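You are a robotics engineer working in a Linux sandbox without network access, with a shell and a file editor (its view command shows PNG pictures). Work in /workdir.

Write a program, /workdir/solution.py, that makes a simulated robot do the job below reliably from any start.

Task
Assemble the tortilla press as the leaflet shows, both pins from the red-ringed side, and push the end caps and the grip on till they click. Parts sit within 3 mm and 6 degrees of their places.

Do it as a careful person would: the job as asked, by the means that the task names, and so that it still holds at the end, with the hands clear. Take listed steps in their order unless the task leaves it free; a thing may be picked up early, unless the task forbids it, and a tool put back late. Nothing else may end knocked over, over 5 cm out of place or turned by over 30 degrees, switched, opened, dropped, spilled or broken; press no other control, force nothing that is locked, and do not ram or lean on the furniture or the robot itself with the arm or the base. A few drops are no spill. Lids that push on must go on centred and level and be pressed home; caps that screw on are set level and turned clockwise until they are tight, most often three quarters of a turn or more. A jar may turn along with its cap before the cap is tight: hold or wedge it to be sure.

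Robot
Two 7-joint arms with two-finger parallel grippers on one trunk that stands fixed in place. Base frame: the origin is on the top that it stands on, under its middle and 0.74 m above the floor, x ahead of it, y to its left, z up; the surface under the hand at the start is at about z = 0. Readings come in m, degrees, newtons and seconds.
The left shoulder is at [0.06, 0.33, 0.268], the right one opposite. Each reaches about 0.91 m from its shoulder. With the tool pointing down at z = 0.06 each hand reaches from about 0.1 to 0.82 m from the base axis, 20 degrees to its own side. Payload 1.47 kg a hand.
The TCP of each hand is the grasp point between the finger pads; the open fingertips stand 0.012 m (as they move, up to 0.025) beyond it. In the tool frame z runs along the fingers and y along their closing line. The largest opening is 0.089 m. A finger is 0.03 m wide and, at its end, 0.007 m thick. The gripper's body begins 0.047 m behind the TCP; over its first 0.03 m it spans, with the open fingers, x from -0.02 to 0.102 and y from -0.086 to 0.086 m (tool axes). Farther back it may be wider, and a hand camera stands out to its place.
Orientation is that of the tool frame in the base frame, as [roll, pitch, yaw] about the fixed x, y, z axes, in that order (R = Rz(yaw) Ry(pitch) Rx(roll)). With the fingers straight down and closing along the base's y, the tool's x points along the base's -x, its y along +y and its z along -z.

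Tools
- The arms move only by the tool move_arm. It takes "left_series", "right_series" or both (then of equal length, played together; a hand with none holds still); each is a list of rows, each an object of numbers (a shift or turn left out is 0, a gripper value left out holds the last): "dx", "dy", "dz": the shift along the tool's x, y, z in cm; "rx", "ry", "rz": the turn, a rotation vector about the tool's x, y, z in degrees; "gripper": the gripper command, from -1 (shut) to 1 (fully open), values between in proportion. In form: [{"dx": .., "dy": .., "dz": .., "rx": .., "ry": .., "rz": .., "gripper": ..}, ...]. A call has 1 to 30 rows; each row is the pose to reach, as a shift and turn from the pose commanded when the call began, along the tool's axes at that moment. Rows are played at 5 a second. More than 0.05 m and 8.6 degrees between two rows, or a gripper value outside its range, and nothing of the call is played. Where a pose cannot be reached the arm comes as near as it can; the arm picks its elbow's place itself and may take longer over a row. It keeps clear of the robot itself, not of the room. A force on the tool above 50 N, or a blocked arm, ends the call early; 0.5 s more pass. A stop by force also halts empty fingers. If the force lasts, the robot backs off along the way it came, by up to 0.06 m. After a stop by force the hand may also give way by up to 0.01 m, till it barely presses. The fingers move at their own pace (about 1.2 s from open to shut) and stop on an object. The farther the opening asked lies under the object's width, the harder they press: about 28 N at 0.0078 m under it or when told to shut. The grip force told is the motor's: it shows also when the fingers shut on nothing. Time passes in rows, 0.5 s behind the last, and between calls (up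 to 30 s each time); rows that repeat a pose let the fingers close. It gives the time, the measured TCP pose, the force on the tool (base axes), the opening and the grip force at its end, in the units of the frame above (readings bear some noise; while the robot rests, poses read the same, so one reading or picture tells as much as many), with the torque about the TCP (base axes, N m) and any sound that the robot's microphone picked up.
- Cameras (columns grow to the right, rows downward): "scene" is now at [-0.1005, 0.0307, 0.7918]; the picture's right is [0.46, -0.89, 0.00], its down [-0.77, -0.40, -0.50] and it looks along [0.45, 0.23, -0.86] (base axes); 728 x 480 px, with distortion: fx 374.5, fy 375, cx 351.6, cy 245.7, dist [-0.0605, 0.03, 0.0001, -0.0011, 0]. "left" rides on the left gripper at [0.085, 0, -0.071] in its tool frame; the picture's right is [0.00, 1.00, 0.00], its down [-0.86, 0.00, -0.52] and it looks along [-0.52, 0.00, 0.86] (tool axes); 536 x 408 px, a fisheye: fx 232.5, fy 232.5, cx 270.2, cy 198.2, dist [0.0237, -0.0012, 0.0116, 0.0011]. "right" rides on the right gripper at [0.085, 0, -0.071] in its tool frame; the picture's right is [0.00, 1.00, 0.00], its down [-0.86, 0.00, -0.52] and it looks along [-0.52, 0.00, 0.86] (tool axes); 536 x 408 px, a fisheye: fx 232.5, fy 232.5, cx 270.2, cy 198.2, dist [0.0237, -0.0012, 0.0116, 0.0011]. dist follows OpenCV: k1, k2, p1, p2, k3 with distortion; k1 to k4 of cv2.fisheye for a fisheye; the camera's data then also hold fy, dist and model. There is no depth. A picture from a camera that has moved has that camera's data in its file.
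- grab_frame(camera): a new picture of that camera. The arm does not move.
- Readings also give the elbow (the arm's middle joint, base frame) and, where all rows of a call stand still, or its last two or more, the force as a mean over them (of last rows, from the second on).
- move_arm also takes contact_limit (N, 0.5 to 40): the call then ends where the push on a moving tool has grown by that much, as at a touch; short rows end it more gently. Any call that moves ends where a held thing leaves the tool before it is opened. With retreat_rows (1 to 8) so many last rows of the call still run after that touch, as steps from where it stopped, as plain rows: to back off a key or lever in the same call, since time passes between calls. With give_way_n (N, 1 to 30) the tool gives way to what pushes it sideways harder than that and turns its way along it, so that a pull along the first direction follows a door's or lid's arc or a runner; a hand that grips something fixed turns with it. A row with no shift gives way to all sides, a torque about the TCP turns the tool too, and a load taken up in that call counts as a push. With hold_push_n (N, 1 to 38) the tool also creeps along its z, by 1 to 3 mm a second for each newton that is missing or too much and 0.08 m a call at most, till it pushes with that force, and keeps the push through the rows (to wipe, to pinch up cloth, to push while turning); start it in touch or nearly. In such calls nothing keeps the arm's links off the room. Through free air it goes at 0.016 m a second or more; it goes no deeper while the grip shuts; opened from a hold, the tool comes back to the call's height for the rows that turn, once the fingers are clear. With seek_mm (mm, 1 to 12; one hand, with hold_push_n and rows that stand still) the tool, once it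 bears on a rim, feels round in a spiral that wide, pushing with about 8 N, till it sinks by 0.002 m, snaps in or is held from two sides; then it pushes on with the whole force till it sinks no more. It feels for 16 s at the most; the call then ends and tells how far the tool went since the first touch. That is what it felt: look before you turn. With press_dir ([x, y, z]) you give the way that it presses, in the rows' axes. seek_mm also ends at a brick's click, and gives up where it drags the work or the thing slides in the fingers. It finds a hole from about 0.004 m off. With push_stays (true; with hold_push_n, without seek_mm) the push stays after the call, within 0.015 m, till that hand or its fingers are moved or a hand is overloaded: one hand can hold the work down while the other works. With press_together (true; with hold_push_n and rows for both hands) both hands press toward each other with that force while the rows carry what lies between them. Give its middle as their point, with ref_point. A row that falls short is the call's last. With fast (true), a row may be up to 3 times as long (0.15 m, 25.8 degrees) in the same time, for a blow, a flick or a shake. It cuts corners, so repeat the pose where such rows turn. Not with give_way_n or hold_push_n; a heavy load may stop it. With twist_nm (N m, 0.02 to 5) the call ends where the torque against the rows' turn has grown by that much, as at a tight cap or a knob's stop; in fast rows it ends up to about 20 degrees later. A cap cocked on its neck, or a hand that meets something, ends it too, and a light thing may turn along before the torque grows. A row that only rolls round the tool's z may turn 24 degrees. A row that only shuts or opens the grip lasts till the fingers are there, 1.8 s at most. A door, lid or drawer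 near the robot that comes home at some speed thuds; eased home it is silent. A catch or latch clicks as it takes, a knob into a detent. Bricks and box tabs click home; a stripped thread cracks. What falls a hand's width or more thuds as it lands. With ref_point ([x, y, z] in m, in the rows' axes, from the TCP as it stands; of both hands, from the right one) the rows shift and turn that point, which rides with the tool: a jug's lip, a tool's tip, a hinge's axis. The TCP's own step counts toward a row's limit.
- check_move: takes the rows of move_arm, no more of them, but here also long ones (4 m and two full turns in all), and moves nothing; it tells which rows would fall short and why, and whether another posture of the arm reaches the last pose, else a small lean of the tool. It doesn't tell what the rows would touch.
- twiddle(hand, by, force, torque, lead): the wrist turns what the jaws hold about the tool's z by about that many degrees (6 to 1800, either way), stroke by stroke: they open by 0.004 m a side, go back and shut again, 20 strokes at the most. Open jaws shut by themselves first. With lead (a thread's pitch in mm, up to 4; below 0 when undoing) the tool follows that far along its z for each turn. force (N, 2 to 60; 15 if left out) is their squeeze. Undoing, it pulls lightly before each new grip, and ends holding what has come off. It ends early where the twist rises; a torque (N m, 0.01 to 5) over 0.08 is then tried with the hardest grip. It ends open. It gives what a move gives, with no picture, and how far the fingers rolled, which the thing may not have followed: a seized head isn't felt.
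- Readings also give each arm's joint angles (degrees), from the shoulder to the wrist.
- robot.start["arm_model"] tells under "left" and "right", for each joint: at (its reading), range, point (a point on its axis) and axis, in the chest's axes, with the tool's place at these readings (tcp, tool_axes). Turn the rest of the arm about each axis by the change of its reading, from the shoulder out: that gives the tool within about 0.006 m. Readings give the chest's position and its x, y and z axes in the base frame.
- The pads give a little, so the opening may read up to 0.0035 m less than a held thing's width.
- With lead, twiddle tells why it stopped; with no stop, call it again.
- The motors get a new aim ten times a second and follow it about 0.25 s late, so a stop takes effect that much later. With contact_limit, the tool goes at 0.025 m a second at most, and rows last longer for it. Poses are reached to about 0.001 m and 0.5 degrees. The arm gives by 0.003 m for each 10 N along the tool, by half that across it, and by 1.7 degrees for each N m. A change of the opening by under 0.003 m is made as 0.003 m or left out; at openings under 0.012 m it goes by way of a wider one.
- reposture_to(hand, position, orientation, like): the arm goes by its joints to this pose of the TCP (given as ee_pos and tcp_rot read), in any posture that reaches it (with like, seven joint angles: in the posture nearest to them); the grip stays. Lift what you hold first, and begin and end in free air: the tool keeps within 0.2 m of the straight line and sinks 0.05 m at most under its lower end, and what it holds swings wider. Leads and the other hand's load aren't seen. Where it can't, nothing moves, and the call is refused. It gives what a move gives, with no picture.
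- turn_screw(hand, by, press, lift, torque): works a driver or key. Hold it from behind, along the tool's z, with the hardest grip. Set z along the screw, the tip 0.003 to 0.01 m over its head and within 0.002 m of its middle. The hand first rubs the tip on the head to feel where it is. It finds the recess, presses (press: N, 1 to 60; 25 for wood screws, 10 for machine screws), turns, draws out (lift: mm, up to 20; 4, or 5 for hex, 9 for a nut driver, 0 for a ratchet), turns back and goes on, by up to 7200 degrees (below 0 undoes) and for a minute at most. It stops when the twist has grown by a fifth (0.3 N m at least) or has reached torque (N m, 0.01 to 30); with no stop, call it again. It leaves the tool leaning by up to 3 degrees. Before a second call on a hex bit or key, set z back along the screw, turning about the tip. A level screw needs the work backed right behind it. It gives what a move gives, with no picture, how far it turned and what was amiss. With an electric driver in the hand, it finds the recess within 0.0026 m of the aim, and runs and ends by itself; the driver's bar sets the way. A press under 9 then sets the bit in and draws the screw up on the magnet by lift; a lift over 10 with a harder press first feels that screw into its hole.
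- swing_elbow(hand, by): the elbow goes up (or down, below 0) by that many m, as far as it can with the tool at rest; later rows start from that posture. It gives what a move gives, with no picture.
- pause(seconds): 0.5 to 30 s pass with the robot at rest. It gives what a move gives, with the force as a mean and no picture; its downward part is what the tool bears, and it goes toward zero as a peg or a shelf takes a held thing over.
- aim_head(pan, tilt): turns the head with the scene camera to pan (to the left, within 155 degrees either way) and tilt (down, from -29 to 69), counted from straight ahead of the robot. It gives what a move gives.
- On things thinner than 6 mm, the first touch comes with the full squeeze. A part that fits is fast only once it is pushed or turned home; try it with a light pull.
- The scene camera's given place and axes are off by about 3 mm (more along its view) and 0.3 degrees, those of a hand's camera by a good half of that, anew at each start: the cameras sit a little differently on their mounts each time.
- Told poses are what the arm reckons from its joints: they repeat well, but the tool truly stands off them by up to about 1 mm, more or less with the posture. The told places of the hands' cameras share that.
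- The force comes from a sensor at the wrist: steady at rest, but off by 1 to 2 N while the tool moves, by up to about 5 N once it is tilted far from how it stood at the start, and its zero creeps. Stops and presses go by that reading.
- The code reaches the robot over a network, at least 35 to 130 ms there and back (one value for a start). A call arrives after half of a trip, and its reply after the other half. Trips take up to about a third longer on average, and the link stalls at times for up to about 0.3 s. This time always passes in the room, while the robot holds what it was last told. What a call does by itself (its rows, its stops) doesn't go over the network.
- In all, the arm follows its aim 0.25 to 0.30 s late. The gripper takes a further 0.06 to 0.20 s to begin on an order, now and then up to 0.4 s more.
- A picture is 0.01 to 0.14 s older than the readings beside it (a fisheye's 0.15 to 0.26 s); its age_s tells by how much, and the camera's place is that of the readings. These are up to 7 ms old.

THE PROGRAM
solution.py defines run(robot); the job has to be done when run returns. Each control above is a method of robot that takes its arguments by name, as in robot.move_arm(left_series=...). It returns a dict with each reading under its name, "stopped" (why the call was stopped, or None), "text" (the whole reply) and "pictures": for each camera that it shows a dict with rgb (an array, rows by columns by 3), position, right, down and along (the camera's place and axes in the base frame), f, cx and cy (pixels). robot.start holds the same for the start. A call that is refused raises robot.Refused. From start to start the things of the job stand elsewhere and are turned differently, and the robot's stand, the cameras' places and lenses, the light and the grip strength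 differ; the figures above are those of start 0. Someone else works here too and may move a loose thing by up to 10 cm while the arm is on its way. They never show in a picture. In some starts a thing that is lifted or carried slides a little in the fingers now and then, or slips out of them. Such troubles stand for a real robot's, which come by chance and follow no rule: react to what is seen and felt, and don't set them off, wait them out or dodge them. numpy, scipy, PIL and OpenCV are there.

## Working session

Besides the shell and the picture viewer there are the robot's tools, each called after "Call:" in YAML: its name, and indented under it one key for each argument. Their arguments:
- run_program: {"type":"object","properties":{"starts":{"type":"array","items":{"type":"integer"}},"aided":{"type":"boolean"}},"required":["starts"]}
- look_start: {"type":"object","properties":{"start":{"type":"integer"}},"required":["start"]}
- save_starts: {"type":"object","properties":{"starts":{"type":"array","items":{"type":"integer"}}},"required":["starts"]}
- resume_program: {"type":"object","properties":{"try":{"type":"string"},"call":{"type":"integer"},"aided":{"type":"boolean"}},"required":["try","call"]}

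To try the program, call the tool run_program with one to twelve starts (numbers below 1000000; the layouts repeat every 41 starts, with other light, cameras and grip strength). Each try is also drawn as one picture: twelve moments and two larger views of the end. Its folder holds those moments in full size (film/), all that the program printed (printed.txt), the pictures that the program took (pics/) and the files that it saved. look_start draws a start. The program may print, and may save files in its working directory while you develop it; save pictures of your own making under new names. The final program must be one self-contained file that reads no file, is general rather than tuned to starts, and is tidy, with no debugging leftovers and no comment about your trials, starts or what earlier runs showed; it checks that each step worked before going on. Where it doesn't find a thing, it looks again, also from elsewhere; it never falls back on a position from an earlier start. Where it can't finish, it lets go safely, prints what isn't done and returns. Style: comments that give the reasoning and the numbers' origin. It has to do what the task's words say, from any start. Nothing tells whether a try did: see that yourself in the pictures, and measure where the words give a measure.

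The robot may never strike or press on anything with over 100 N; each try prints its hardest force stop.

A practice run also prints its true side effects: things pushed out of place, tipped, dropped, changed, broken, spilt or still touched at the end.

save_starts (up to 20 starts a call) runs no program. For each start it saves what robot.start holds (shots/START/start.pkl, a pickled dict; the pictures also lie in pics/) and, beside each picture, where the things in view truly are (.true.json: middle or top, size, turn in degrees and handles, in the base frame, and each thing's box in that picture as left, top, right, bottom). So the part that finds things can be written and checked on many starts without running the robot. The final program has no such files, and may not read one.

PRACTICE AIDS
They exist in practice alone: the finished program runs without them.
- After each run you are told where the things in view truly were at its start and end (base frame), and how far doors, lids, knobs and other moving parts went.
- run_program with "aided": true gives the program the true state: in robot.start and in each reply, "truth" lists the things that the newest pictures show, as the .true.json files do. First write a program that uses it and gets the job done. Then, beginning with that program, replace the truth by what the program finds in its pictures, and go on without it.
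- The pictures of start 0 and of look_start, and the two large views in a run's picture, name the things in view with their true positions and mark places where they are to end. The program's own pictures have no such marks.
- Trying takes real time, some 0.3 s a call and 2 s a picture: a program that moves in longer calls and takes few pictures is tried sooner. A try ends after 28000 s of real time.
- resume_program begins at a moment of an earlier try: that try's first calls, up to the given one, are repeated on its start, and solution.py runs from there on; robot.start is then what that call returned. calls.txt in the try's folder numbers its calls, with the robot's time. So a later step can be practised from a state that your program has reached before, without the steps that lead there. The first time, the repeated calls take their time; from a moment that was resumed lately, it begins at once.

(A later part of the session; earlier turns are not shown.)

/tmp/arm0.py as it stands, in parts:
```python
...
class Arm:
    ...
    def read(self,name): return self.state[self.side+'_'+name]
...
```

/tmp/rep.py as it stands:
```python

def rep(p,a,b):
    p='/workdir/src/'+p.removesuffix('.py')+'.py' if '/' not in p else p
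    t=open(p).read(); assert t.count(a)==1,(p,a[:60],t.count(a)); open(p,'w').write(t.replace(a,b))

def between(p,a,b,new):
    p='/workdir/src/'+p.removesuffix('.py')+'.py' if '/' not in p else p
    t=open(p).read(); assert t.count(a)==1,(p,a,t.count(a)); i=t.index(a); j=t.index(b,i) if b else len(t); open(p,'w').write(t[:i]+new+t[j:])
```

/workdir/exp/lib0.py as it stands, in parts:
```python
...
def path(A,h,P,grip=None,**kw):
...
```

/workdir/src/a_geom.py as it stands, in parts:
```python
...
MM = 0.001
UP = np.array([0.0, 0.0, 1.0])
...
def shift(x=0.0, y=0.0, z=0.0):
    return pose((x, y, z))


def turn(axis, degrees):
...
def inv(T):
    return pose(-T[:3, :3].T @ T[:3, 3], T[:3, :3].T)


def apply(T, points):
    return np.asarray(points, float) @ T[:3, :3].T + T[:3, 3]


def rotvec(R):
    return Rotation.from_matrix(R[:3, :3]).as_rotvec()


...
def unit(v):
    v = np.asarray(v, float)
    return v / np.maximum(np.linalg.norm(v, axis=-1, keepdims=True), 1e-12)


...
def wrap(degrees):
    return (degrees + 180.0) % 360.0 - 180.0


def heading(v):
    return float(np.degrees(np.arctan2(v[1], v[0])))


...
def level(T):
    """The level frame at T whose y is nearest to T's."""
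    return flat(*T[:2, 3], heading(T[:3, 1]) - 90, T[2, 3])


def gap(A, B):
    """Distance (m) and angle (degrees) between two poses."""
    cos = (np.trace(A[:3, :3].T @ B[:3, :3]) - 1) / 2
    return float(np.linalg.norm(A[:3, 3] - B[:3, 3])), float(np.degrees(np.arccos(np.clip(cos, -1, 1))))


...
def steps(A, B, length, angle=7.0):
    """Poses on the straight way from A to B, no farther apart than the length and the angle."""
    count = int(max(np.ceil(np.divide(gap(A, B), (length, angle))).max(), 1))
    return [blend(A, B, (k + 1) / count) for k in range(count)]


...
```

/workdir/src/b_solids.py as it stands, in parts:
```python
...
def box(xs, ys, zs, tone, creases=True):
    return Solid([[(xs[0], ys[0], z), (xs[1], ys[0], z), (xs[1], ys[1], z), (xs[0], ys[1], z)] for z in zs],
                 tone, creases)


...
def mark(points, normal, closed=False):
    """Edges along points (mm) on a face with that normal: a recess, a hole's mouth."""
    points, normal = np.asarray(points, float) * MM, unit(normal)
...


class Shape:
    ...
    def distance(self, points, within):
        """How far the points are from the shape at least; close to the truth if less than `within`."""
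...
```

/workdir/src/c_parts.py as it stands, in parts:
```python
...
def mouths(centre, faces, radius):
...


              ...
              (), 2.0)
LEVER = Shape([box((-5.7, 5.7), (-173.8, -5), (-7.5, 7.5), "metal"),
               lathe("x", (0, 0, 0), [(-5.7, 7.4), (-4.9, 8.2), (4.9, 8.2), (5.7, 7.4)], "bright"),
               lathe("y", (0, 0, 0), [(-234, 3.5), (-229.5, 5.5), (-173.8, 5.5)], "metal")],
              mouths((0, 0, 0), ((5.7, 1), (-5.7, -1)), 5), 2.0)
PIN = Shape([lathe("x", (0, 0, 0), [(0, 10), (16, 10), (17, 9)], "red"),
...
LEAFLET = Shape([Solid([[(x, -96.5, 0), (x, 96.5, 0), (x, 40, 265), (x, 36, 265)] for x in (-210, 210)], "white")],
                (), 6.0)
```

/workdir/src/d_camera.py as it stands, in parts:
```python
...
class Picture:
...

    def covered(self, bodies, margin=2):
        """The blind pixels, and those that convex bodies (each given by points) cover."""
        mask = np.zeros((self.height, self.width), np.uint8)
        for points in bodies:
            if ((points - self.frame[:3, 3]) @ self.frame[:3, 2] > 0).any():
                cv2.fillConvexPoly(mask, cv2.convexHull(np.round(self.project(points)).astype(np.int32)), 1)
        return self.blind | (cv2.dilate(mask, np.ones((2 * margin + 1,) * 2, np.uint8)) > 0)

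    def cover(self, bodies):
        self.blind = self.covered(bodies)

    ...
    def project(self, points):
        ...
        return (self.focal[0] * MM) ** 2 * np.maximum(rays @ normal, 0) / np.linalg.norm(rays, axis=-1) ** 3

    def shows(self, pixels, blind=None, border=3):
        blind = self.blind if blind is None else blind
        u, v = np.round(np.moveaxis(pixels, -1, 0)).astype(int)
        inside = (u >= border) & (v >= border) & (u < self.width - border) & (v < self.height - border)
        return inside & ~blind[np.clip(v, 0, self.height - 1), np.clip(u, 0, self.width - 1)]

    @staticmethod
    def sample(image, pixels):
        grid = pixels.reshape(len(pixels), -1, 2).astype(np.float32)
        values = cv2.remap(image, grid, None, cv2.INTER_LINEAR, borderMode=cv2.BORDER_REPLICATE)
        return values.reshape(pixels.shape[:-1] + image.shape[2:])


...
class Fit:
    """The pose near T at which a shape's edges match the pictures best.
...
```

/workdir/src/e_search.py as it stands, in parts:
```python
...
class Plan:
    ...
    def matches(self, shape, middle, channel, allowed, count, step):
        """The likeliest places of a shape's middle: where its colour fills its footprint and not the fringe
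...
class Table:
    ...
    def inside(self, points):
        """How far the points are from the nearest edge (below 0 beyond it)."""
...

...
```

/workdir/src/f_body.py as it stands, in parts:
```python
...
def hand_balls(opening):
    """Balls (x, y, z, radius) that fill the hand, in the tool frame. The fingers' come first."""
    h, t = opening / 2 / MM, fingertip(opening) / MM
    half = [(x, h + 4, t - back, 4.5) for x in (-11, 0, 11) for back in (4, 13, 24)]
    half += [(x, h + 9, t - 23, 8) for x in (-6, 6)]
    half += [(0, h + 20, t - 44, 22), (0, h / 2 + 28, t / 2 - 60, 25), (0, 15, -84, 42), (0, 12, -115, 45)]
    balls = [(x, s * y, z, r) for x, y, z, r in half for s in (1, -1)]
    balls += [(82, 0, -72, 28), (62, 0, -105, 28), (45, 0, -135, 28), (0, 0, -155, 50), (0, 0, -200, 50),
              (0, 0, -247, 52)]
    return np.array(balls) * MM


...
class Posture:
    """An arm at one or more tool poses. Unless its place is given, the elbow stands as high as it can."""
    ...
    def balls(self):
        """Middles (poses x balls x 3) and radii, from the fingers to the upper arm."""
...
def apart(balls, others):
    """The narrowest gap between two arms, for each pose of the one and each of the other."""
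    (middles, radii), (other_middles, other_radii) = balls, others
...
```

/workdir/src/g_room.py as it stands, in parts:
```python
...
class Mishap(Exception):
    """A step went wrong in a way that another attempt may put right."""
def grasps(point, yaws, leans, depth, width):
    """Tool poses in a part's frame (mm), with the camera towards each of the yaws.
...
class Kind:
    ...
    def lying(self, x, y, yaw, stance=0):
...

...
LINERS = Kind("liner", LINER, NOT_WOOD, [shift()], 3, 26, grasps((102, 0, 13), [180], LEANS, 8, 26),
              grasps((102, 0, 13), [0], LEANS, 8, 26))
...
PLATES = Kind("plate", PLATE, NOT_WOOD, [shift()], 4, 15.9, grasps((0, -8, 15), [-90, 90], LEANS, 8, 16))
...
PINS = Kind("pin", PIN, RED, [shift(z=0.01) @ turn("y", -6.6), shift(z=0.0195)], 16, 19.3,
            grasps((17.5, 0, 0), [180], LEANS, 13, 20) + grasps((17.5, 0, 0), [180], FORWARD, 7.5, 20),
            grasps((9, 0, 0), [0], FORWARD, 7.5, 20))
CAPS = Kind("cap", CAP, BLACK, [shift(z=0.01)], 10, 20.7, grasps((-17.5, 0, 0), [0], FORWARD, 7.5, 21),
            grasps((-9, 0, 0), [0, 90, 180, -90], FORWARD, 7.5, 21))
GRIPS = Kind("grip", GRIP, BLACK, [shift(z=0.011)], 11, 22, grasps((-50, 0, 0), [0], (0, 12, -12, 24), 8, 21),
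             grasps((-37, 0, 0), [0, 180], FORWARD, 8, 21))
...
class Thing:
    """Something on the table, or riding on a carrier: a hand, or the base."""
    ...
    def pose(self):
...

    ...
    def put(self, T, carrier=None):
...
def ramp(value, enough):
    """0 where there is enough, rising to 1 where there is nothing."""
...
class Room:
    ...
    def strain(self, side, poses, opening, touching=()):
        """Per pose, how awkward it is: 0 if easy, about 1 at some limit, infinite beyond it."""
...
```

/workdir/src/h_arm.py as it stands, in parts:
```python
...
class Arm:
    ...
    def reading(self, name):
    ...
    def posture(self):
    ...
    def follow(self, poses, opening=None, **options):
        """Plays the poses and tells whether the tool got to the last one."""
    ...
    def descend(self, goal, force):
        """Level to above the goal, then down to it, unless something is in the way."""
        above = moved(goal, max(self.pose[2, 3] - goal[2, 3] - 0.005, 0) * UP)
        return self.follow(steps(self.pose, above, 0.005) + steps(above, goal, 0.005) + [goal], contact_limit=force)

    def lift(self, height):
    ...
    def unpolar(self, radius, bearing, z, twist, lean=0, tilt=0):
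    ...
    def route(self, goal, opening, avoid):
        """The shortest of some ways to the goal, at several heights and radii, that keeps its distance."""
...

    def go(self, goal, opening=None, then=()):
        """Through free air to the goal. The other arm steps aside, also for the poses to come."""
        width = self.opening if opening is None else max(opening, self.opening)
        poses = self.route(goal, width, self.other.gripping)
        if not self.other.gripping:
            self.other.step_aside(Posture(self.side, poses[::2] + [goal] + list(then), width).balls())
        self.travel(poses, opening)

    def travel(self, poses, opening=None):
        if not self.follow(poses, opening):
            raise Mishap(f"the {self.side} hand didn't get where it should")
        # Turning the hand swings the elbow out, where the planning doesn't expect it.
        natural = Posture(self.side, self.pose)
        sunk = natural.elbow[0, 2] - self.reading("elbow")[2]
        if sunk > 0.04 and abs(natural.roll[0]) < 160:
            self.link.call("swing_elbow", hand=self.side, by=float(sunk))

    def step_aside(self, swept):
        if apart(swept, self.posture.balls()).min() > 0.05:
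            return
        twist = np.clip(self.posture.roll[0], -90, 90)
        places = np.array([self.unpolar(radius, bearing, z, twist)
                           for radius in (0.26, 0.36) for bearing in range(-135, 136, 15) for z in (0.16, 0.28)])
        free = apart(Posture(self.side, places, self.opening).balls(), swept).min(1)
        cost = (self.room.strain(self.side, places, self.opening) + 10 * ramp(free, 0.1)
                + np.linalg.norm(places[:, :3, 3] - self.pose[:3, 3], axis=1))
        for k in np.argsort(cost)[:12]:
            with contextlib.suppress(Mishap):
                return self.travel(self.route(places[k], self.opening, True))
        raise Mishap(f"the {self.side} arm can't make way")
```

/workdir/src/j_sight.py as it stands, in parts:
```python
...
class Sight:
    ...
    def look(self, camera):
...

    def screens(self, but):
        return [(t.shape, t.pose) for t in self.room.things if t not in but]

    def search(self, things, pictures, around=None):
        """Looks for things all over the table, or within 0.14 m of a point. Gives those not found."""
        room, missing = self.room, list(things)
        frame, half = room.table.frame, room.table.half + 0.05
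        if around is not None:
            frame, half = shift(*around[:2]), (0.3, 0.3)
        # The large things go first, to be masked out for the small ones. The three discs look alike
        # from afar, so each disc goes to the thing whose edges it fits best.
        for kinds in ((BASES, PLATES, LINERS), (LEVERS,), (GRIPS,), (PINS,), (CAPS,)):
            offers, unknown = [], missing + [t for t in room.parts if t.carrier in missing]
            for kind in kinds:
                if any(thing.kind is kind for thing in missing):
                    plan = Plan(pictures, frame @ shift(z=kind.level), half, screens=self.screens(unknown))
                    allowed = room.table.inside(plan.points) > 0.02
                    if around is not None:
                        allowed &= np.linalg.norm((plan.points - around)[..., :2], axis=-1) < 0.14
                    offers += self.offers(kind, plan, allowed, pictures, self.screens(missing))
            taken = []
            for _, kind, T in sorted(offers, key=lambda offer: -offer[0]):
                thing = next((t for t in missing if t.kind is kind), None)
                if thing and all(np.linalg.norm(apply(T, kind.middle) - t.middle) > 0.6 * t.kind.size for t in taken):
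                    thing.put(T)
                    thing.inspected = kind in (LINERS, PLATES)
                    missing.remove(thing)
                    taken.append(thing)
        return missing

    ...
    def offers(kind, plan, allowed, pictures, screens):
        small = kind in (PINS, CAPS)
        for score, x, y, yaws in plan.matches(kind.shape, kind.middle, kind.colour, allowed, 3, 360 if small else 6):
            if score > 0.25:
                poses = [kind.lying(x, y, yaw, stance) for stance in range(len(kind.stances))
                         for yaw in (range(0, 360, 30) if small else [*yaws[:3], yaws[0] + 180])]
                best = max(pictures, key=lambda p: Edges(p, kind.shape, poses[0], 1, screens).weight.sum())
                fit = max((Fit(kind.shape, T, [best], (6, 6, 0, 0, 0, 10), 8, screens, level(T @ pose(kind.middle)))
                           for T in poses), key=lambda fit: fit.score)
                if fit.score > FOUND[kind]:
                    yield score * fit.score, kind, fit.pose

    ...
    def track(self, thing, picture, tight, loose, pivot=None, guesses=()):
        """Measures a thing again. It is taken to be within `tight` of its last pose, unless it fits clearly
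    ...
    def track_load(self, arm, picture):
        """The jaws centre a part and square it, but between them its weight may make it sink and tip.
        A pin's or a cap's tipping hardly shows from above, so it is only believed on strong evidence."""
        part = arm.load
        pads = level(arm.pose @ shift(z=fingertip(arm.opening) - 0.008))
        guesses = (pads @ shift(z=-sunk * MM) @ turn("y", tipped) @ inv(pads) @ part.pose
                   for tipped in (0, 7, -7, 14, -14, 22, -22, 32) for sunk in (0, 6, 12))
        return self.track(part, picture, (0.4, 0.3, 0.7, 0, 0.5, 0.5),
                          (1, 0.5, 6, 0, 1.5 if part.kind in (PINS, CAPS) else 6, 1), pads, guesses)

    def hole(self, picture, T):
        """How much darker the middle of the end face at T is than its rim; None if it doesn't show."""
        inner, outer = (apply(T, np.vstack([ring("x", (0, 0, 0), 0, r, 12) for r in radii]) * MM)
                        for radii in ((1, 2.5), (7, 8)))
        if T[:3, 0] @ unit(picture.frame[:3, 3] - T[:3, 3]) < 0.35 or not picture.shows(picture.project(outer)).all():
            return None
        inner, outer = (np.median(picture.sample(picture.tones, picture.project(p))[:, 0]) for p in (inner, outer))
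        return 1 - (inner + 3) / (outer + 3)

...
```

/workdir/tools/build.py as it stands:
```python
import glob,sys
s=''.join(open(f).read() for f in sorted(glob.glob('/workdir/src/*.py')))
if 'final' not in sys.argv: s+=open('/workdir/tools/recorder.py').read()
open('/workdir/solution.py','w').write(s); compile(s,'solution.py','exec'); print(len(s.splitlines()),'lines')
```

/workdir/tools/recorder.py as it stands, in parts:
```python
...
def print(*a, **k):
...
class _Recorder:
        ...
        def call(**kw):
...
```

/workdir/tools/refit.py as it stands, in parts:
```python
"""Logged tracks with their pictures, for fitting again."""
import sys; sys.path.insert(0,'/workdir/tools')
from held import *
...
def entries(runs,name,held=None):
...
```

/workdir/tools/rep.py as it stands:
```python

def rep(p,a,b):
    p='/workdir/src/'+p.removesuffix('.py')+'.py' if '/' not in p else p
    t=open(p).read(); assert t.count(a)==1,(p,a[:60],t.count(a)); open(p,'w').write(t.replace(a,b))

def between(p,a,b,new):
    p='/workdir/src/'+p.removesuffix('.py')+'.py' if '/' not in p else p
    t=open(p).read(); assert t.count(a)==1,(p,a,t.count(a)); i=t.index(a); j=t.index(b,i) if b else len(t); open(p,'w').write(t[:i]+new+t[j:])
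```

```bash
cd /workdir && export OMP_NUM_THREADS=1 OPENBLAS_NUM_THREADS=1 && cat > /tmp/e.py <<'E'
exec(open('/tmp/rep.py').read())
# lever step
rep('c_parts','''LEVER = Shape([box((-5.7, 5.7), (-173.8, -5), (-7.5, 7.5), "metal"),''','''# The bar's end at the eye is the one crisp edge across the lever, so it counts three times.
LEVER = Shape([box((-5.7, 5.7), (-173.8, -5.3), (-7.5, 7.5), "metal"),''')
rep('c_parts','''              mouths((0, 0, 0), ((5.7, 1), (-5.7, -1)), 5), 2.0)''','''              mouths((0, 0, 0), ((5.7, 1), (-5.7, -1)), 5) + 2 * mark([(-5, -5.3, 7.5), (5, -5.3, 7.5)], UP), 2.0)''')
# masks
between('d_camera','    def covered(self','    def cover(self','''    def outline(self, points):
        """The outline (pixels) of the convex body that the points span. The lens bends its straight edges."""
        points = apply(inv(self.frame), points)
        front, back = points[points[:, 2] > MM][:, None], points[points[:, 2] <= MM]
        if not len(front):
            return None
        cuts = front + (back - front) * (front[..., 2:] - MM) / (front[..., 2:] - back[:, 2:])
        points = np.vstack([front[:, 0], cuts.reshape(-1, 3)])
        hull = cv2.convexHull((points[:, :2] / points[:, 2:]).astype(np.float32), returnPoints=False)
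        corners = unit(points[hull.ravel()])
        rays = np.linspace(corners, np.roll(corners, -1, 0), 12, axis=1).reshape(-1, 3)
        return np.round(self.project(apply(self.frame, rays))).astype(np.int32)

    def covered(self, bodies, margin=2):
        """The blind pixels, and those that convex bodies (each given by points) cover."""
        mask = np.zeros((self.height, self.width), np.uint8)
        for outline in map(self.outline, bodies):
            if outline is not None:
                cv2.fillPoly(mask, [outline], 1)
        return self.blind | (cv2.dilate(mask, np.ones((2 * margin + 1,) * 2, np.uint8)) > 0)

''')
rep('f_body','''half += [(0, h + 20, t - 44, 22), (0, h / 2 + 28, t / 2 - 60, 25), (0, 15, -84, 42), (0, 12, -115, 45)]''',
'''half += [(x, h + 11, t - 44, 15) for x in (-7, 7)]
    half += [(0, 0.75 * h + 22, 0.75 * t - 55, 22), (0, h / 2 + 35, t / 2 - 66, 27), (0, 15, -84, 42), (0, 12, -115, 45)]''')
rep('g_room','''10, 20.7, grasps((-17.5''','''10, 19.6, grasps((-17.5''')
rep('h_arm','''        return self.follow(steps(self.pose, above, 0.005) + steps(above, goal, 0.005) + [goal], contact_limit=force)
''','''        poses = steps(self.pose, above, 0.005) + steps(above, goal, 0.005) + [goal]
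        return self.follow(poses, contact_limit=force) or gap(self.pose, goal)[0] < 0.0025
''')
between('h_arm','    def go(self','    def travel','''    def go(self, goal, opening=None, then=()):
        """Through free air to the goal. The other arm steps aside, also for the poses to come."""
        with contextlib.suppress(Mishap):
            self.unwind()
        width = self.opening if opening is None else max(opening, self.opening)
        poses = self.route(goal, width, self.other.gripping)
        swept = Posture(self.side, poses[::2] + [goal] + list(then), width).balls()
        if not self.other.gripping and apart(swept, self.other.posture.balls()).min() < 0.05:
            self.other.retire(swept, (0.26, 0.36), (0.16, 0.28))
        self.travel(poses, opening)

''')
between('h_arm','    def step_aside',None,'''    def retire(self, swept, radii, heights):
        """Goes to a free place nearby, at one of the radii and heights, away from what the other arm sweeps."""
        twist = np.clip(self.posture.roll[0], -90, 90)
        places = np.array([self.unpolar(radius, bearing, z, twist)
                           for radius in radii for bearing in range(-135, 136, 15) for z in heights])
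        free = apart(Posture(self.side, places, self.opening).balls(), swept).min(1)
        cost = (self.room.strain(self.side, places, self.opening) + 10 * ramp(free, 0.1)
                + np.linalg.norm(places[:, :3, 3] - self.pose[:3, 3], axis=1))
        for k in np.argsort(cost)[:min(12, np.isfinite(cost).sum())]:
            with contextlib.suppress(Mishap):
                return self.travel(self.route(places[k], self.opening, True))
        raise Mishap(f"the {self.side} arm can't make way")

    def unwind(self):
        """While the upper arm stands upright, joints 1 and 3 may turn against each other, and end up half
        a turn off, near their ends. There (389 mm out, 160 mm up) they can be turned back with the hand still."""
        if abs(self.reading("joint angles")[2]) > 100 and not self.gripping:
            self.retire(self.other.posture.balls(), [0.389], [0.16])
            self.link.call("swing_elbow", hand=self.side, by=0.2)
            first, _, third, *others = self.reading("joint angles")
            self.link.call("reposture_to", hand=self.side, position=self.reading("ee_pos"),
                           orientation=self.reading("tcp_rot"), like=[wrap(first + third), 0, 0, *others])
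            self.pose = self.measured
''')
# sight
rep('j_sight','''                    allowed = room.table.inside(plan.points) > 0.02
''','''                    allowed = np.minimum(room.table.inside(plan.points),
                                         LEAFLET.distance(apply(inv(room.leaflet.pose), plan.points), 0.05)) > 0.02
''')
between('j_sight','    @staticmethod\n    def offers','                best = max(pictures','''    def stances(self, kind, spot):
        """One view hardly tells a pin's height. It is on the rest, unless that is known to stand elsewhere."""
        rest = self.room.rest
        if kind is PINS and (rest.offset is None or np.linalg.norm(
                np.abs(apply(inv(rest.pose), spot))[:2] - (0.008, 0.029)) < 0.02):
            return [1]
        return range(len(kind.stances))

    def offers(self, kind, plan, allowed, pictures, screens):
        small = kind in (PINS, CAPS)
        for score, x, y, yaws in plan.matches(kind.shape, kind.middle, kind.colour, allowed, 3, 360 if small else 6):
            if score > 0.25:
                poses = [kind.lying(x, y, yaw, stance) for stance in self.stances(kind, (x, y, 0))
                         for yaw in (range(0, 360, 30) if small else [*yaws[:3], yaws[0] + 180])]
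''')
between('j_sight','        return self.track(part, picture, (0.4, 0.3','    def hole','''        # Flat flanks lie truer in the pads than a picture can tell.
        askew = 0 if part.kind in (PLATES, LINERS) else 0.5
        return self.track(part, picture, (0.4, 0.3, 0.7, 0, 0.5, askew),
                          (1, 0.5, 6, 0, 1.5 if part.kind in (PINS, CAPS) else 6, 2 * askew), pads, guesses)

''')
rep('j_sight','''    def screens(self, but):''','''    def watch_leaflet(self):
        """It is the one tall thing on the table, and somebody may have moved it."""
        leaflet = self.room.leaflet
        self.link.call("aim_head", pan=heading(leaflet.pose[:3, 3] + (0.1, 0, 0)), tilt=55)
        picture = self.look("scene")
        fits = [Fit(LEAFLET, leaflet.pose @ shift(x, y), [picture], (10, 10, 0, 0, 0, 2), 8)
                for x, y in [(0, 0)] + list(itertools.product(np.linspace(-0.1, 0.1, 9), np.linspace(-0.1, 0.025, 6)))]
        best = max(fits, key=lambda fit: fit.score)
        if best.score > fits[0].score + 0.1:
            leaflet.put(best.pose)

    def screens(self, but):''')
E
python3 /tmp/e.py; python3 tools/build.py; cat > /tmp/t.py <<'E'
import sys; sys.path.insert(0,'/workdir/tools')
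from refit import *
import types,time
class R: pass
name=sys.argv[1]; kind={k.name:k for k in (PINS,CAPS,GRIPS)}[name]; seen=set()
for t,pic,screens in entries((17,18),name,True):
    e=t['err'](t['before'])
    if np.abs(e).max()>2.5 or (t['run'],t['n']//30) in seen: continue
    seen.add((t['run'],t['n']//30))
    s=Sight.__new__(Sight); s.screens=lambda but:screens
    side=list(t['reply']['pictures'])[-1]
    arm=R(); arm.pose=t['hand']; arm.opening=kind.width; out=[]
    for dz,tip in((0,0),(6,0),(10,7),(3,12)):
        part=Thing(kind); pads=level(arm.pose@shift(z=0.017)); part.put(pads@shift(z=dz*MM)@turn('y',-tip)@inv(pads)@t['before'],arm); arm.load=part
        ok=s.track_load(arm,pic); D=inv(t['before'])@part.pose
        out.append('%s z%.1f t%.1f'%('' if ok else ok,D[2,3]*1000,np.degrees(rotvec(D))[1]))
    print(t['run'],t['n'],'%.2f'%Fit(kind.shape,t['before'],[pic],(.4,.3,.7,0,.5,.5),6,screens).score,' | '.join(out))
E
python3 /tmp/t.py pin
```

```text
2005 lines
017:0 85 0.91  z-0.2 t-0.0 |  z-0.4 t0.2 |  z-1.4 t-7.3 |  z-1.7 t-12.1
017:0 151 0.94  z-0.4 t0.1 |  z-0.8 t0.7 |  z-1.3 t-7.2 |  z-1.3 t-12.1
017:2 68 0.87  z-0.5 t0.1 |  z-0.6 t1.2 |  z-1.0 t1.2 |  z-0.6 t2.4
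017:3 62 0.87  z-0.6 t1.0 |  z-0.6 t1.0 |  z-1.2 t1.0 |  z-0.8 t2.4
017:3 93 0.79  z-0.1 t-0.1 |  z-0.4 t-0.9 |  z-1.3 t-6.1 |  z-2.5 t-12.1
017:3 137 0.81  z-0.1 t-0.1 |  z-0.4 t-0.8 |  z-1.2 t-6.1 |  z-1.2 t-4.5
017:5 52 0.83  z-0.6 t0.1 |  z-1.0 t0.2 |  z-1.4 t-0.2 |  z-1.5 t-3.0
017:5 117 0.83  z0.5 t0.9 |  z0.5 t0.9 |  z-0.1 t0.7 |  z-0.6 t-13.0
017:7 62 0.87  z-0.5 t0.0 |  z-1.1 t0.1 |  z-2.1 t-7.4 |  z-2.0 t-12.1
017:7 132 0.79  z-1.2 t0.7 |  z-1.1 t0.7 |  z-2.1 t-7.2 |  z-2.3 t-18.5
017:7 152 0.82  z-0.1 t0.1 |  z-0.3 t0.4 |  z-1.4 t-7.3 |  z-1.8 t-18.7
018:1 54 0.93  z-0.3 t0.0 |  z-0.5 t0.5 |  z-2.3 t-6.7 |  z-3.2 t-11.8
018:1 120 0.76  z-1.8 t0.9 |  z-1.8 t0.9 |  z-2.3 t0.7 |  z-2.0 t2.1
018:1 153 0.78  z-0.0 t-0.0 |  z-0.0 t-0.1 |  z-0.9 t-6.6 |  z-1.0 t-5.0
018:1 186 0.65  z-1.0 t-6.7 |  z-0.6 t-6.6 |  z-0.9 t-6.6 |  z-1.7 t-19.4
018:1 211 0.88  z-0.1 t-0.0 |  z-0.3 t0.0 |  z-1.1 t0.0 |  z-0.8 t-3.3
018:2 54 0.91  z0.1 t0.1 |  z-0.0 t0.2 |  z-0.4 t-0.0 |  z-0.7 t-2.8
018:2 121 0.90  z0.1 t0.1 |  z-0.3 t0.7 |  z-0.8 t0.6 |  z-0.4 t1.9
018:3 84 0.90  z-0.2 t0.1 |  z-0.4 t0.2 |  z-1.1 t-5.0 |  z-1.2 t-3.4
018:3 152 0.74  z-0.3 t0.1 |  z-0.9 t0.8 |  z-1.4 t-7.1 |  z-2.0 t-12.6
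018:4 88 0.87  z-0.1 t0.0 |  z-0.4 t0.1 |  z-1.5 t-7.3 |  z-1.6 t-12.1
018:4 90 0.70  z-0.1 t0.0 |  z-0.5 t0.3 |  z-1.6 t-7.3 |  z-1.7 t-12.1
018:6 87 0.79  z0.2 t0.1 |  z0.0 t0.4 |  z-0.6 t0.1 |  z-0.1 t1.5
018:6 165 0.83  z0.2 t0.1 |  z-0.1 t0.2 |  z-0.4 t-7.3 |  z-0.6 t-12.0
018:7 106 0.89  z-0.3 t-0.0 |  z-0.5 t0.0 |  z-1.5 t-7.2 |  z-1.7 t-12.1
018:7 200 0.81  z-1.3 t0.8 |  z-1.2 t0.7 |  z-2.3 t-7.1 |  z-1.7 t-12.1
018:8 56 0.92  z-0.4 t-0.0 |  z-0.7 t0.1 |  z-2.4 t-6.7 |  z-3.1 t-11.6
018:8 216 0.82  z-0.3 t0.1 |  z-0.5 t0.7 |  z-1.6 t0.7 |  z-1.3 t-12.1
018:9 108 0.94  z0.1 t0.1 |  z0.1 t0.8 |  z-1.7 t-6.8 |  z-1.3 t-4.3
018:9 189 0.85  z-1.0 t-0.0 |  z-1.4 t0.1 |  z-3.1 t-6.8 |  z-1.6 t1.6
```

```bash
cd /workdir && wc -l src/*.py && cat src/k_job.py
```

```text
  110 src/a_geom.py
  116 src/b_solids.py
   53 src/c_parts.py
  194 src/d_camera.py
  111 src/e_search.py
  115 src/f_body.py
  175 src/g_room.py
  211 src/h_arm.py
  202 src/i_plan.py
  279 src/j_sight.py
  327 src/k_job.py
 1893 total


# ----------------------------------------------------------------------------
# The job
# ----------------------------------------------------------------------------

class Job:
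    def __init__(self, robot):
        self.link, self.room = Link(robot), Room()
        self.arms = {side: Arm(self.link, self.room, side) for side in SHOULDER}
        for side, arm in self.arms.items():
            arm.other = self.arms[OTHER[side]]
        self.sight, self.planner = Sight(self.link, self.room, self.arms), Planner(self.room)

    def pick(self, arm, part, G, seat):
        """Grips the part and lifts it. Gives False, with nothing touched, if it lies otherwise than planned."""
        kind, planned, seated = part.kind, part.pose, part.carrier is not None
        for _ in range(3):
            before = part.pose
            arm.go(pose(HOVER) @ part.pose @ G, kind.opening, [part.pose @ G])
            picture = self.sight.look(arm.side)
            if not self.sight.track(part, picture, (3, 3, 0, 0, 0, 4), (8, 8, 0, 0, 0, 10)):
                self.sight.find(part, picture)
                return False
            if np.any(np.greater(gap(planned, part.pose), (0.015, 15))):
                return False
            if np.all(np.less(gap(before, part.pose), (0.004, 4))):
                break
        if not arm.descend(part.pose @ G, 6):
            part.inspected = seated
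            raise Mishap(f"the fingers met something on their way down to the {part.name}")
        if abs(arm.grip() - kind.width) > 2.2 * MM:
            part.inspected = seated
            raise Mishap(f"the fingers didn't close on the {part.name}")
        arm.load, part.home = part, None if seated else part.pose
        part.put(part.pose, arm)
        # What is already on the press has to come off the way that it went on.
        if seated and not arm.line(moved(arm.pose, seat.outward(self.room.base.pose)), 0.004, contact_limit=8):
            self.leave(arm, self.room.base)
            raise Mishap(f"the {part.name} doesn't come off the press")
        arm.lift(0.045)
        return True

    def leave(self, arm, carrier=None):
        part = arm.load
        arm.release(part.kind.opening)
        part.put(part.pose, carrier)
        arm.lift(0.045)

    def lay(self, arm, place):
        """Lays what the hand holds on the table."""
        part = arm.load
        arm.go(pose(HOVER) @ place @ inv(part.offset))
        part.inspected = self.sight.track_load(arm, self.sight.look(arm.side))
        self.lower(arm, place)
        self.leave(arm)
        part.put(place)

    def lower(self, arm, place):
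        """Lowers the load till its weight is off the hand and it presses with some 3 N, for which
        the arm gives by up to 4 mm. Tells how far above its place it stopped."""
        goal = place @ inv(arm.load.offset)
        near, below = pose(0.006 * UP) @ goal, pose(-0.004 * UP) @ goal
        arm.follow(steps(arm.pose, near, 0.005) + steps(near, below, 0.002),
                   contact_limit=7 if arm.load.kind is PLATES else 4)
        return arm.load.pose[2, 3] - place[2, 3]

    def fetch(self, part, seat):
        """Gets the part into a hand that can bring it to its seat."""
        if isinstance(part.carrier, Arm):
            return part.carrier
        for _ in range(6):
            if not part.inspected:
                self.sight.inspect(part)
            ways, holds = self.planner.direct(part, seat), self.planner.holds(part)
            if not ways or ways[0][0] > 2:
                aside = self.planner.lay_aside(part, seat, holds[:8]) if holds else None
                if aside and (not ways or aside[0] + (3 if part.kind is PINS else 1) < ways[0][0]):
                    _, side, G, place = aside
                    if self.pick(self.arms[side], part, G, seat):
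                        self.lay(self.arms[side], place)
                    continue
            if not ways:
                part.inspected = part.carrier is not None
                raise Mishap(f"no hand can take the {part.name} to its place")
            _, side, G = ways[0]
            if self.pick(self.arms[side], part, G, seat):
                return self.arms[side]
        raise Mishap(f"the {part.name} couldn't be taken up")

    def measure_base(self, picture):
        if self.sight.track_base(picture) is False:
            self.sight.find(self.room.base, picture)
            raise Mishap("the base wasn't where it had been")

    def present(self, arm, seat):
        way = seat.way(self.room.base.pose) @ inv(arm.load.offset)
        arm.go(way[0], then=way[1:])
        self.align(arm, seat)

    def align(self, arm, seat):
        """Brings the load to the stand-off before its seat. Load and press are measured in the same
        picture, so that the errors of the arm and the camera's place cancel."""
        part, lever = arm.load, self.room.parts[2]
        for _ in range(4):
            picture = self.sight.look(arm.side)
            if not self.sight.track_load(arm, picture):
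                raise Mishap(f"the {part.name} doesn't sit in the fingers as it should")
            self.measure_base(picture)
            press = self.room.base.pose
            if part.kind is GRIPS:
                # The lever has play on its pin, so the grip is lined up with the lever itself.
                self.sight.track(lever, picture, (0.5, 0.5, 0.3, 0.2, 0, 0.7), (1, 1, 0.3, 0.5, 0, 3))
                press = lever.pose @ inv(LEVER_SEAT.pose)
            goal = seat.way(press)[1] @ inv(part.offset)
            distance, angle = gap(arm.pose, goal)
            if not arm.descend(goal, 5):
                raise Mishap(f"the {part.name} met something before its place")
            if distance < 0.003 and angle < 2:
                break

    def let_go(self, arm, seat):
        """Leaves the load on the press and looks from above whether it stays in its seat."""
        part, base = arm.load, self.room.base
        self.leave(arm, base)
        part.put(base.pose @ seat.pose, base)
        picture = self.sight.look(arm.side)
        self.measure_base(picture)
        if not self.sight.track(part, picture, (1.5, 1.5, 0.5, 0, 0, 1), (6, 6, 1, 0, 0, 5)):
            self.sight.find(part, picture)
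            raise Mishap(f"the {part.name} didn't stay on the press")
        if not seat.holds(part):
            raise Mishap(f"the {part.name} isn't quite in its place")

    def lay_in(self, part, seat):
        """Liner, plate and lever are lowered into their seats."""
        if not self.room.base.inspected:
            self.sight.inspect(self.room.base)
        arm = self.fetch(part, seat)
        self.present(arm, seat)
        if self.lower(arm, self.room.base.pose @ seat.pose) > 0.003:
            raise Mishap(f"the {part.name} stopped above its seat")
        self.let_go(arm, seat)

    def slide(self, arm, seat, force, beyond):
        """Pushes the load along its axis to its seat. Tells by how much it stopped short."""
        place = self.room.base.pose @ seat.pose
        inward = -unit(seat.outward(self.room.base.pose))
        if arm.way_out is None:
            arm.way_out = arm.pose
        arm.line(moved(place, beyond * inward) @ inv(arm.load.offset), 0.004, contact_limit=force)
        return (place - arm.measured @ arm.load.offset)[:3, 3] @ inward

    def insert_pin(self, pin, k):
        """A pin slides in loosely; 5 N is less than moves the press. The camera looks down on its tip and
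        tells its height least well, so a tip that meets the ear is tried higher and lower."""
        hinged, seat = self.room.parts[1 + k], PIN_SEATS[k]
        if pin.carrier is not self.room.base and not SEATS[1 + k].holds(hinged):
            self.recover(lay_down=True)
            self.lay_in(hinged, SEATS[1 + k])
        arm = self.fetch(pin, seat)
        self.present(arm, seat)
        for tipped in (2.5, -2.5, 5, 8, None):
            if self.slide(arm, seat, 5, 0.001) < 0.003:
                return self.let_go(arm, PIN_SEATS[k])
            arm.draw_back()
            if tipped:
                seat = PIN_SEATS[k].tipped(tipped)
                self.align(arm, seat)
        self.sight.track(hinged, self.sight.look(arm.side), (1.5, 1.5, 0.5, 0, 0, 1), (6, 6, 1, 0, 0, 5))
        raise Mishap("the pin didn't go through")

    def put_cap(self, pin, cap, k):
        """The cap goes on up to its catch and then takes the loose pin along for the last 2 mm.
        If the pin has gone farther, the cap isn't on and would fall off."""
        if not PIN_SEATS[k].holds(pin):
            self.recover(lay_down=True)
            self.insert_pin(pin, k)
        arm = self.fetch(cap, CAP_SEATS[k])
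        self.present(arm, CAP_SEATS[k])
        short = self.slide(arm, CAP_SEATS[k], 5, 0)
        self.sight.track(pin, self.sight.look(arm.side), (3, 0.5, 0.3, 0, 0, 0.5), (8, 0.5, 0.3, 0, 0, 2))
        if short + (pin.offset - PIN_SEATS[k].pose)[0, 3] > 0.006:
            raise Mishap("the cap didn't go onto the pin")
        self.let_go(arm, CAP_SEATS[k])

    def click_cap(self, pin, cap, tools):
        """The cap's catch takes more force than would push the press away, so one hand squeezes
        the pin's head and the cap together."""
        base = self.room.base
        cost, side, G = min(((cost + 0.5 * gap(arm.pose, base.pose @ G)[0], side, G) for side, arm in self.arms.items()
                             for cost, G in zip(self.planner.working(side, tools, OPEN), tools)), key=lambda way: way[0])
        if not np.isfinite(cost):
            raise Mishap("no hand reaches the pin and its cap")
        arm = self.arms[side]
        arm.go(pose(0.7 * HOVER) @ base.pose @ G, OPEN, [base.pose @ G])
        picture = self.sight.look(side)
        self.measure_base(picture)
        for part in (pin, cap):
            self.sight.track(part, picture, (1.5, 0.5, 0.3, 0, 0, 0.5), (6, 0.5, 0.3, 0, 0, 2))
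        head, end = pin.offset[0, 3] + PIN.high[0], cap.offset[0, 3] + CAP.low[0]
        if not arm.descend(base.pose @ shift((head + end) / 2) @ G, 4):
            raise Mishap("the jaws didn't go over the pin and its cap")
        self.link.heard = ""
        length = arm.grip()
        # The pair may have play between the ears; it is left with the pin's head against its ear.
        arm.line(base.pose @ shift(-0.001) @ G, 0.002)
        arm.release(OPEN)
        arm.lift(0.05)
        # Clicked together they measure 81.3 mm in the jaws, loose 2 mm more.
        if "snap" not in self.link.heard and not 0.0795 < length < 0.0822:
            raise Mishap("the cap didn't click")

    def push_grip(self, grip):
        """The grip clicks at 16 N and the press slides at 9 N, so the other hand holds it by an ear."""
        base, seat = self.room.base, GRIP_SEAT
        arm = self.fetch(grip, seat)
        holder = arm.other
        costs = self.planner.holding(arm.side, base.pose @ seat.pose @ inv(grip.offset))[0]
        if not np.isfinite(costs.min()):
            raise Mishap("the other hand can't hold the press")
        G = HOLDS[costs.argmin()]
        self.present(arm, seat)
        holder.go(pose(HOVER) @ base.pose @ G, HOLD_OPENING)
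        self.measure_base(self.sight.look(holder.side))
        if not holder.descend(base.pose @ G, 6):
            raise Mishap("the fingers met something on their way down to the ear")
        holder.grip()
        self.align(arm, seat)
        if self.slide(arm, seat, 10, -0.006) > 0.012:
            raise Mishap("the grip didn't go onto the lever")
        # Both arms give by some 0.5 mm for each newton, so the hand aims well beyond the seat.
        self.link.heard = ""
        for beyond in (0.012, 0.016, 0.020, 0.025):
            self.slide(arm, seat, 28, beyond)
            if "snap" in self.link.heard or arm.push > 27:
                break
        arm.ease()
        if "snap" not in self.link.heard:
            raise Mishap("the grip didn't click")
        arm.release(grip.kind.opening)
        grip.put(base.pose @ seat.pose, base)
        holder.release(HOLD_OPENING)
        holder.lift(0.06)
        arm.lift(0.06)

    def make_reachable(self):
        for _ in range(3):
            way = self.planner.work_place()
            if way is None:
                return
            side, G, places = way
            arm, base = self.arms[side], self.room.base
            arm.go(pose(1.5 * HOVER) @ base.pose @ G, TOW_OPENING, np.array(places[::3]) @ G)
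            self.measure_base(self.sight.look(side))
            goal = base.pose @ G
            if not arm.descend(goal, 6):
                raise Mishap("the fingers met something on their way down to the base")
            arm.grip()
            arm.follow([goal @ inv(G) @ inv(places[0]) @ T @ G for T in places[1:] + places[-1:]])
            place = arm.measured @ inv(G)
            base.put(flat(*place[:2, 3], yaw_of(place)))
            arm.release(TOW_OPENING)
            arm.lift(0.075)
            picture = self.sight.view(apply(base.pose, BASE.hull), UP, 0.14) or self.sight.look(side)
            if not self.sight.track_base(picture):
                self.sight.find(base, picture)
            self.sight.track(self.room.parts[1], picture, (1.5, 1.5, 0, 0, 0, 1), (6, 6, 0, 0, 0, 3))

    def check(self):
        """A last look from above, with both hands clear."""
        base = self.room.base
        picture = self.sight.view(apply(base.pose, base.shape.hull), UP, 0.18)
        self.measure_base(picture)
        for part, seat in zip(self.room.parts, SEATS):
            self.sight.track(part, picture, (1.5, 1.5, 0, 0, 0, 1), (4, 4, 0, 0, 0, 3))
            if not seat.holds(part):
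                print(f"The {part.name} may have shifted")

    def recover(self, lay_down):
        """Gets both hands out of the work. A load stays in its hand, unless it is to be gripped anew."""
        for arm in sorted(self.arms.values(), key=lambda arm: arm.load is None):
            if arm.load is None and (arm.gripping or arm.opening < 0.02):
                arm.release(max(arm.opening + 14 * MM, 0.035))
            elif arm.load and not arm.draw_back():
                self.leave(arm, self.room.base)
            if arm.pose[2, 3] < 0.11:
                arm.lift(0.12 - arm.pose[2, 3])
        for arm in self.arms.values():
            if arm.load and lay_down:
                self.lay(arm, self.planner.resting_place(arm.side, arm.load))

    def attempt(self, step, *arguments):
        for count in range(8):
            try:
                if count:
                    self.recover(lay_down=count % 2 == 0)
                return step(*arguments)
            except Mishap as mishap:
                print("Mishap:", mishap)
                trouble = mishap
        raise trouble

    def assemble(self):
        liner, plate, lever, grip, *small = self.room.parts
        tasks = [("find the parts", self.sight.survey), ("lay in the liner", self.lay_in, liner, LINER_SEAT),
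                 ("lay on the plate", self.lay_in, plate, PLATE_SEAT), ("place the press", self.make_reachable)]
        for k, hinge in enumerate(("plate", "lever")):
            pin, cap = small[k], small[2 + k]
            tasks += [("lay in the lever", self.lay_in, lever, LEVER_SEAT)] * k
            tasks += [(f"pin the {hinge}", self.insert_pin, pin, k),
                      (f"cap the {hinge}'s pin", self.put_cap, pin, cap, k),
                      (f"click the {hinge}'s cap", self.click_cap, pin, cap, SQUEEZES[k])]
        tasks += [("push on the grip", self.push_grip, grip), ("check the press", self.check)]
        for k, (_, *step) in enumerate(tasks):
            try:
                self.attempt(*step)
            except Mishap:
                print("Not done:", ", ".join(task[0] for task in tasks[k:]))
                with contextlib.suppress(Mishap):
                    self.attempt(self.recover, True)
                return
        print("Done: the press is assembled.")


def run(robot):
    Job(robot).assemble()
```

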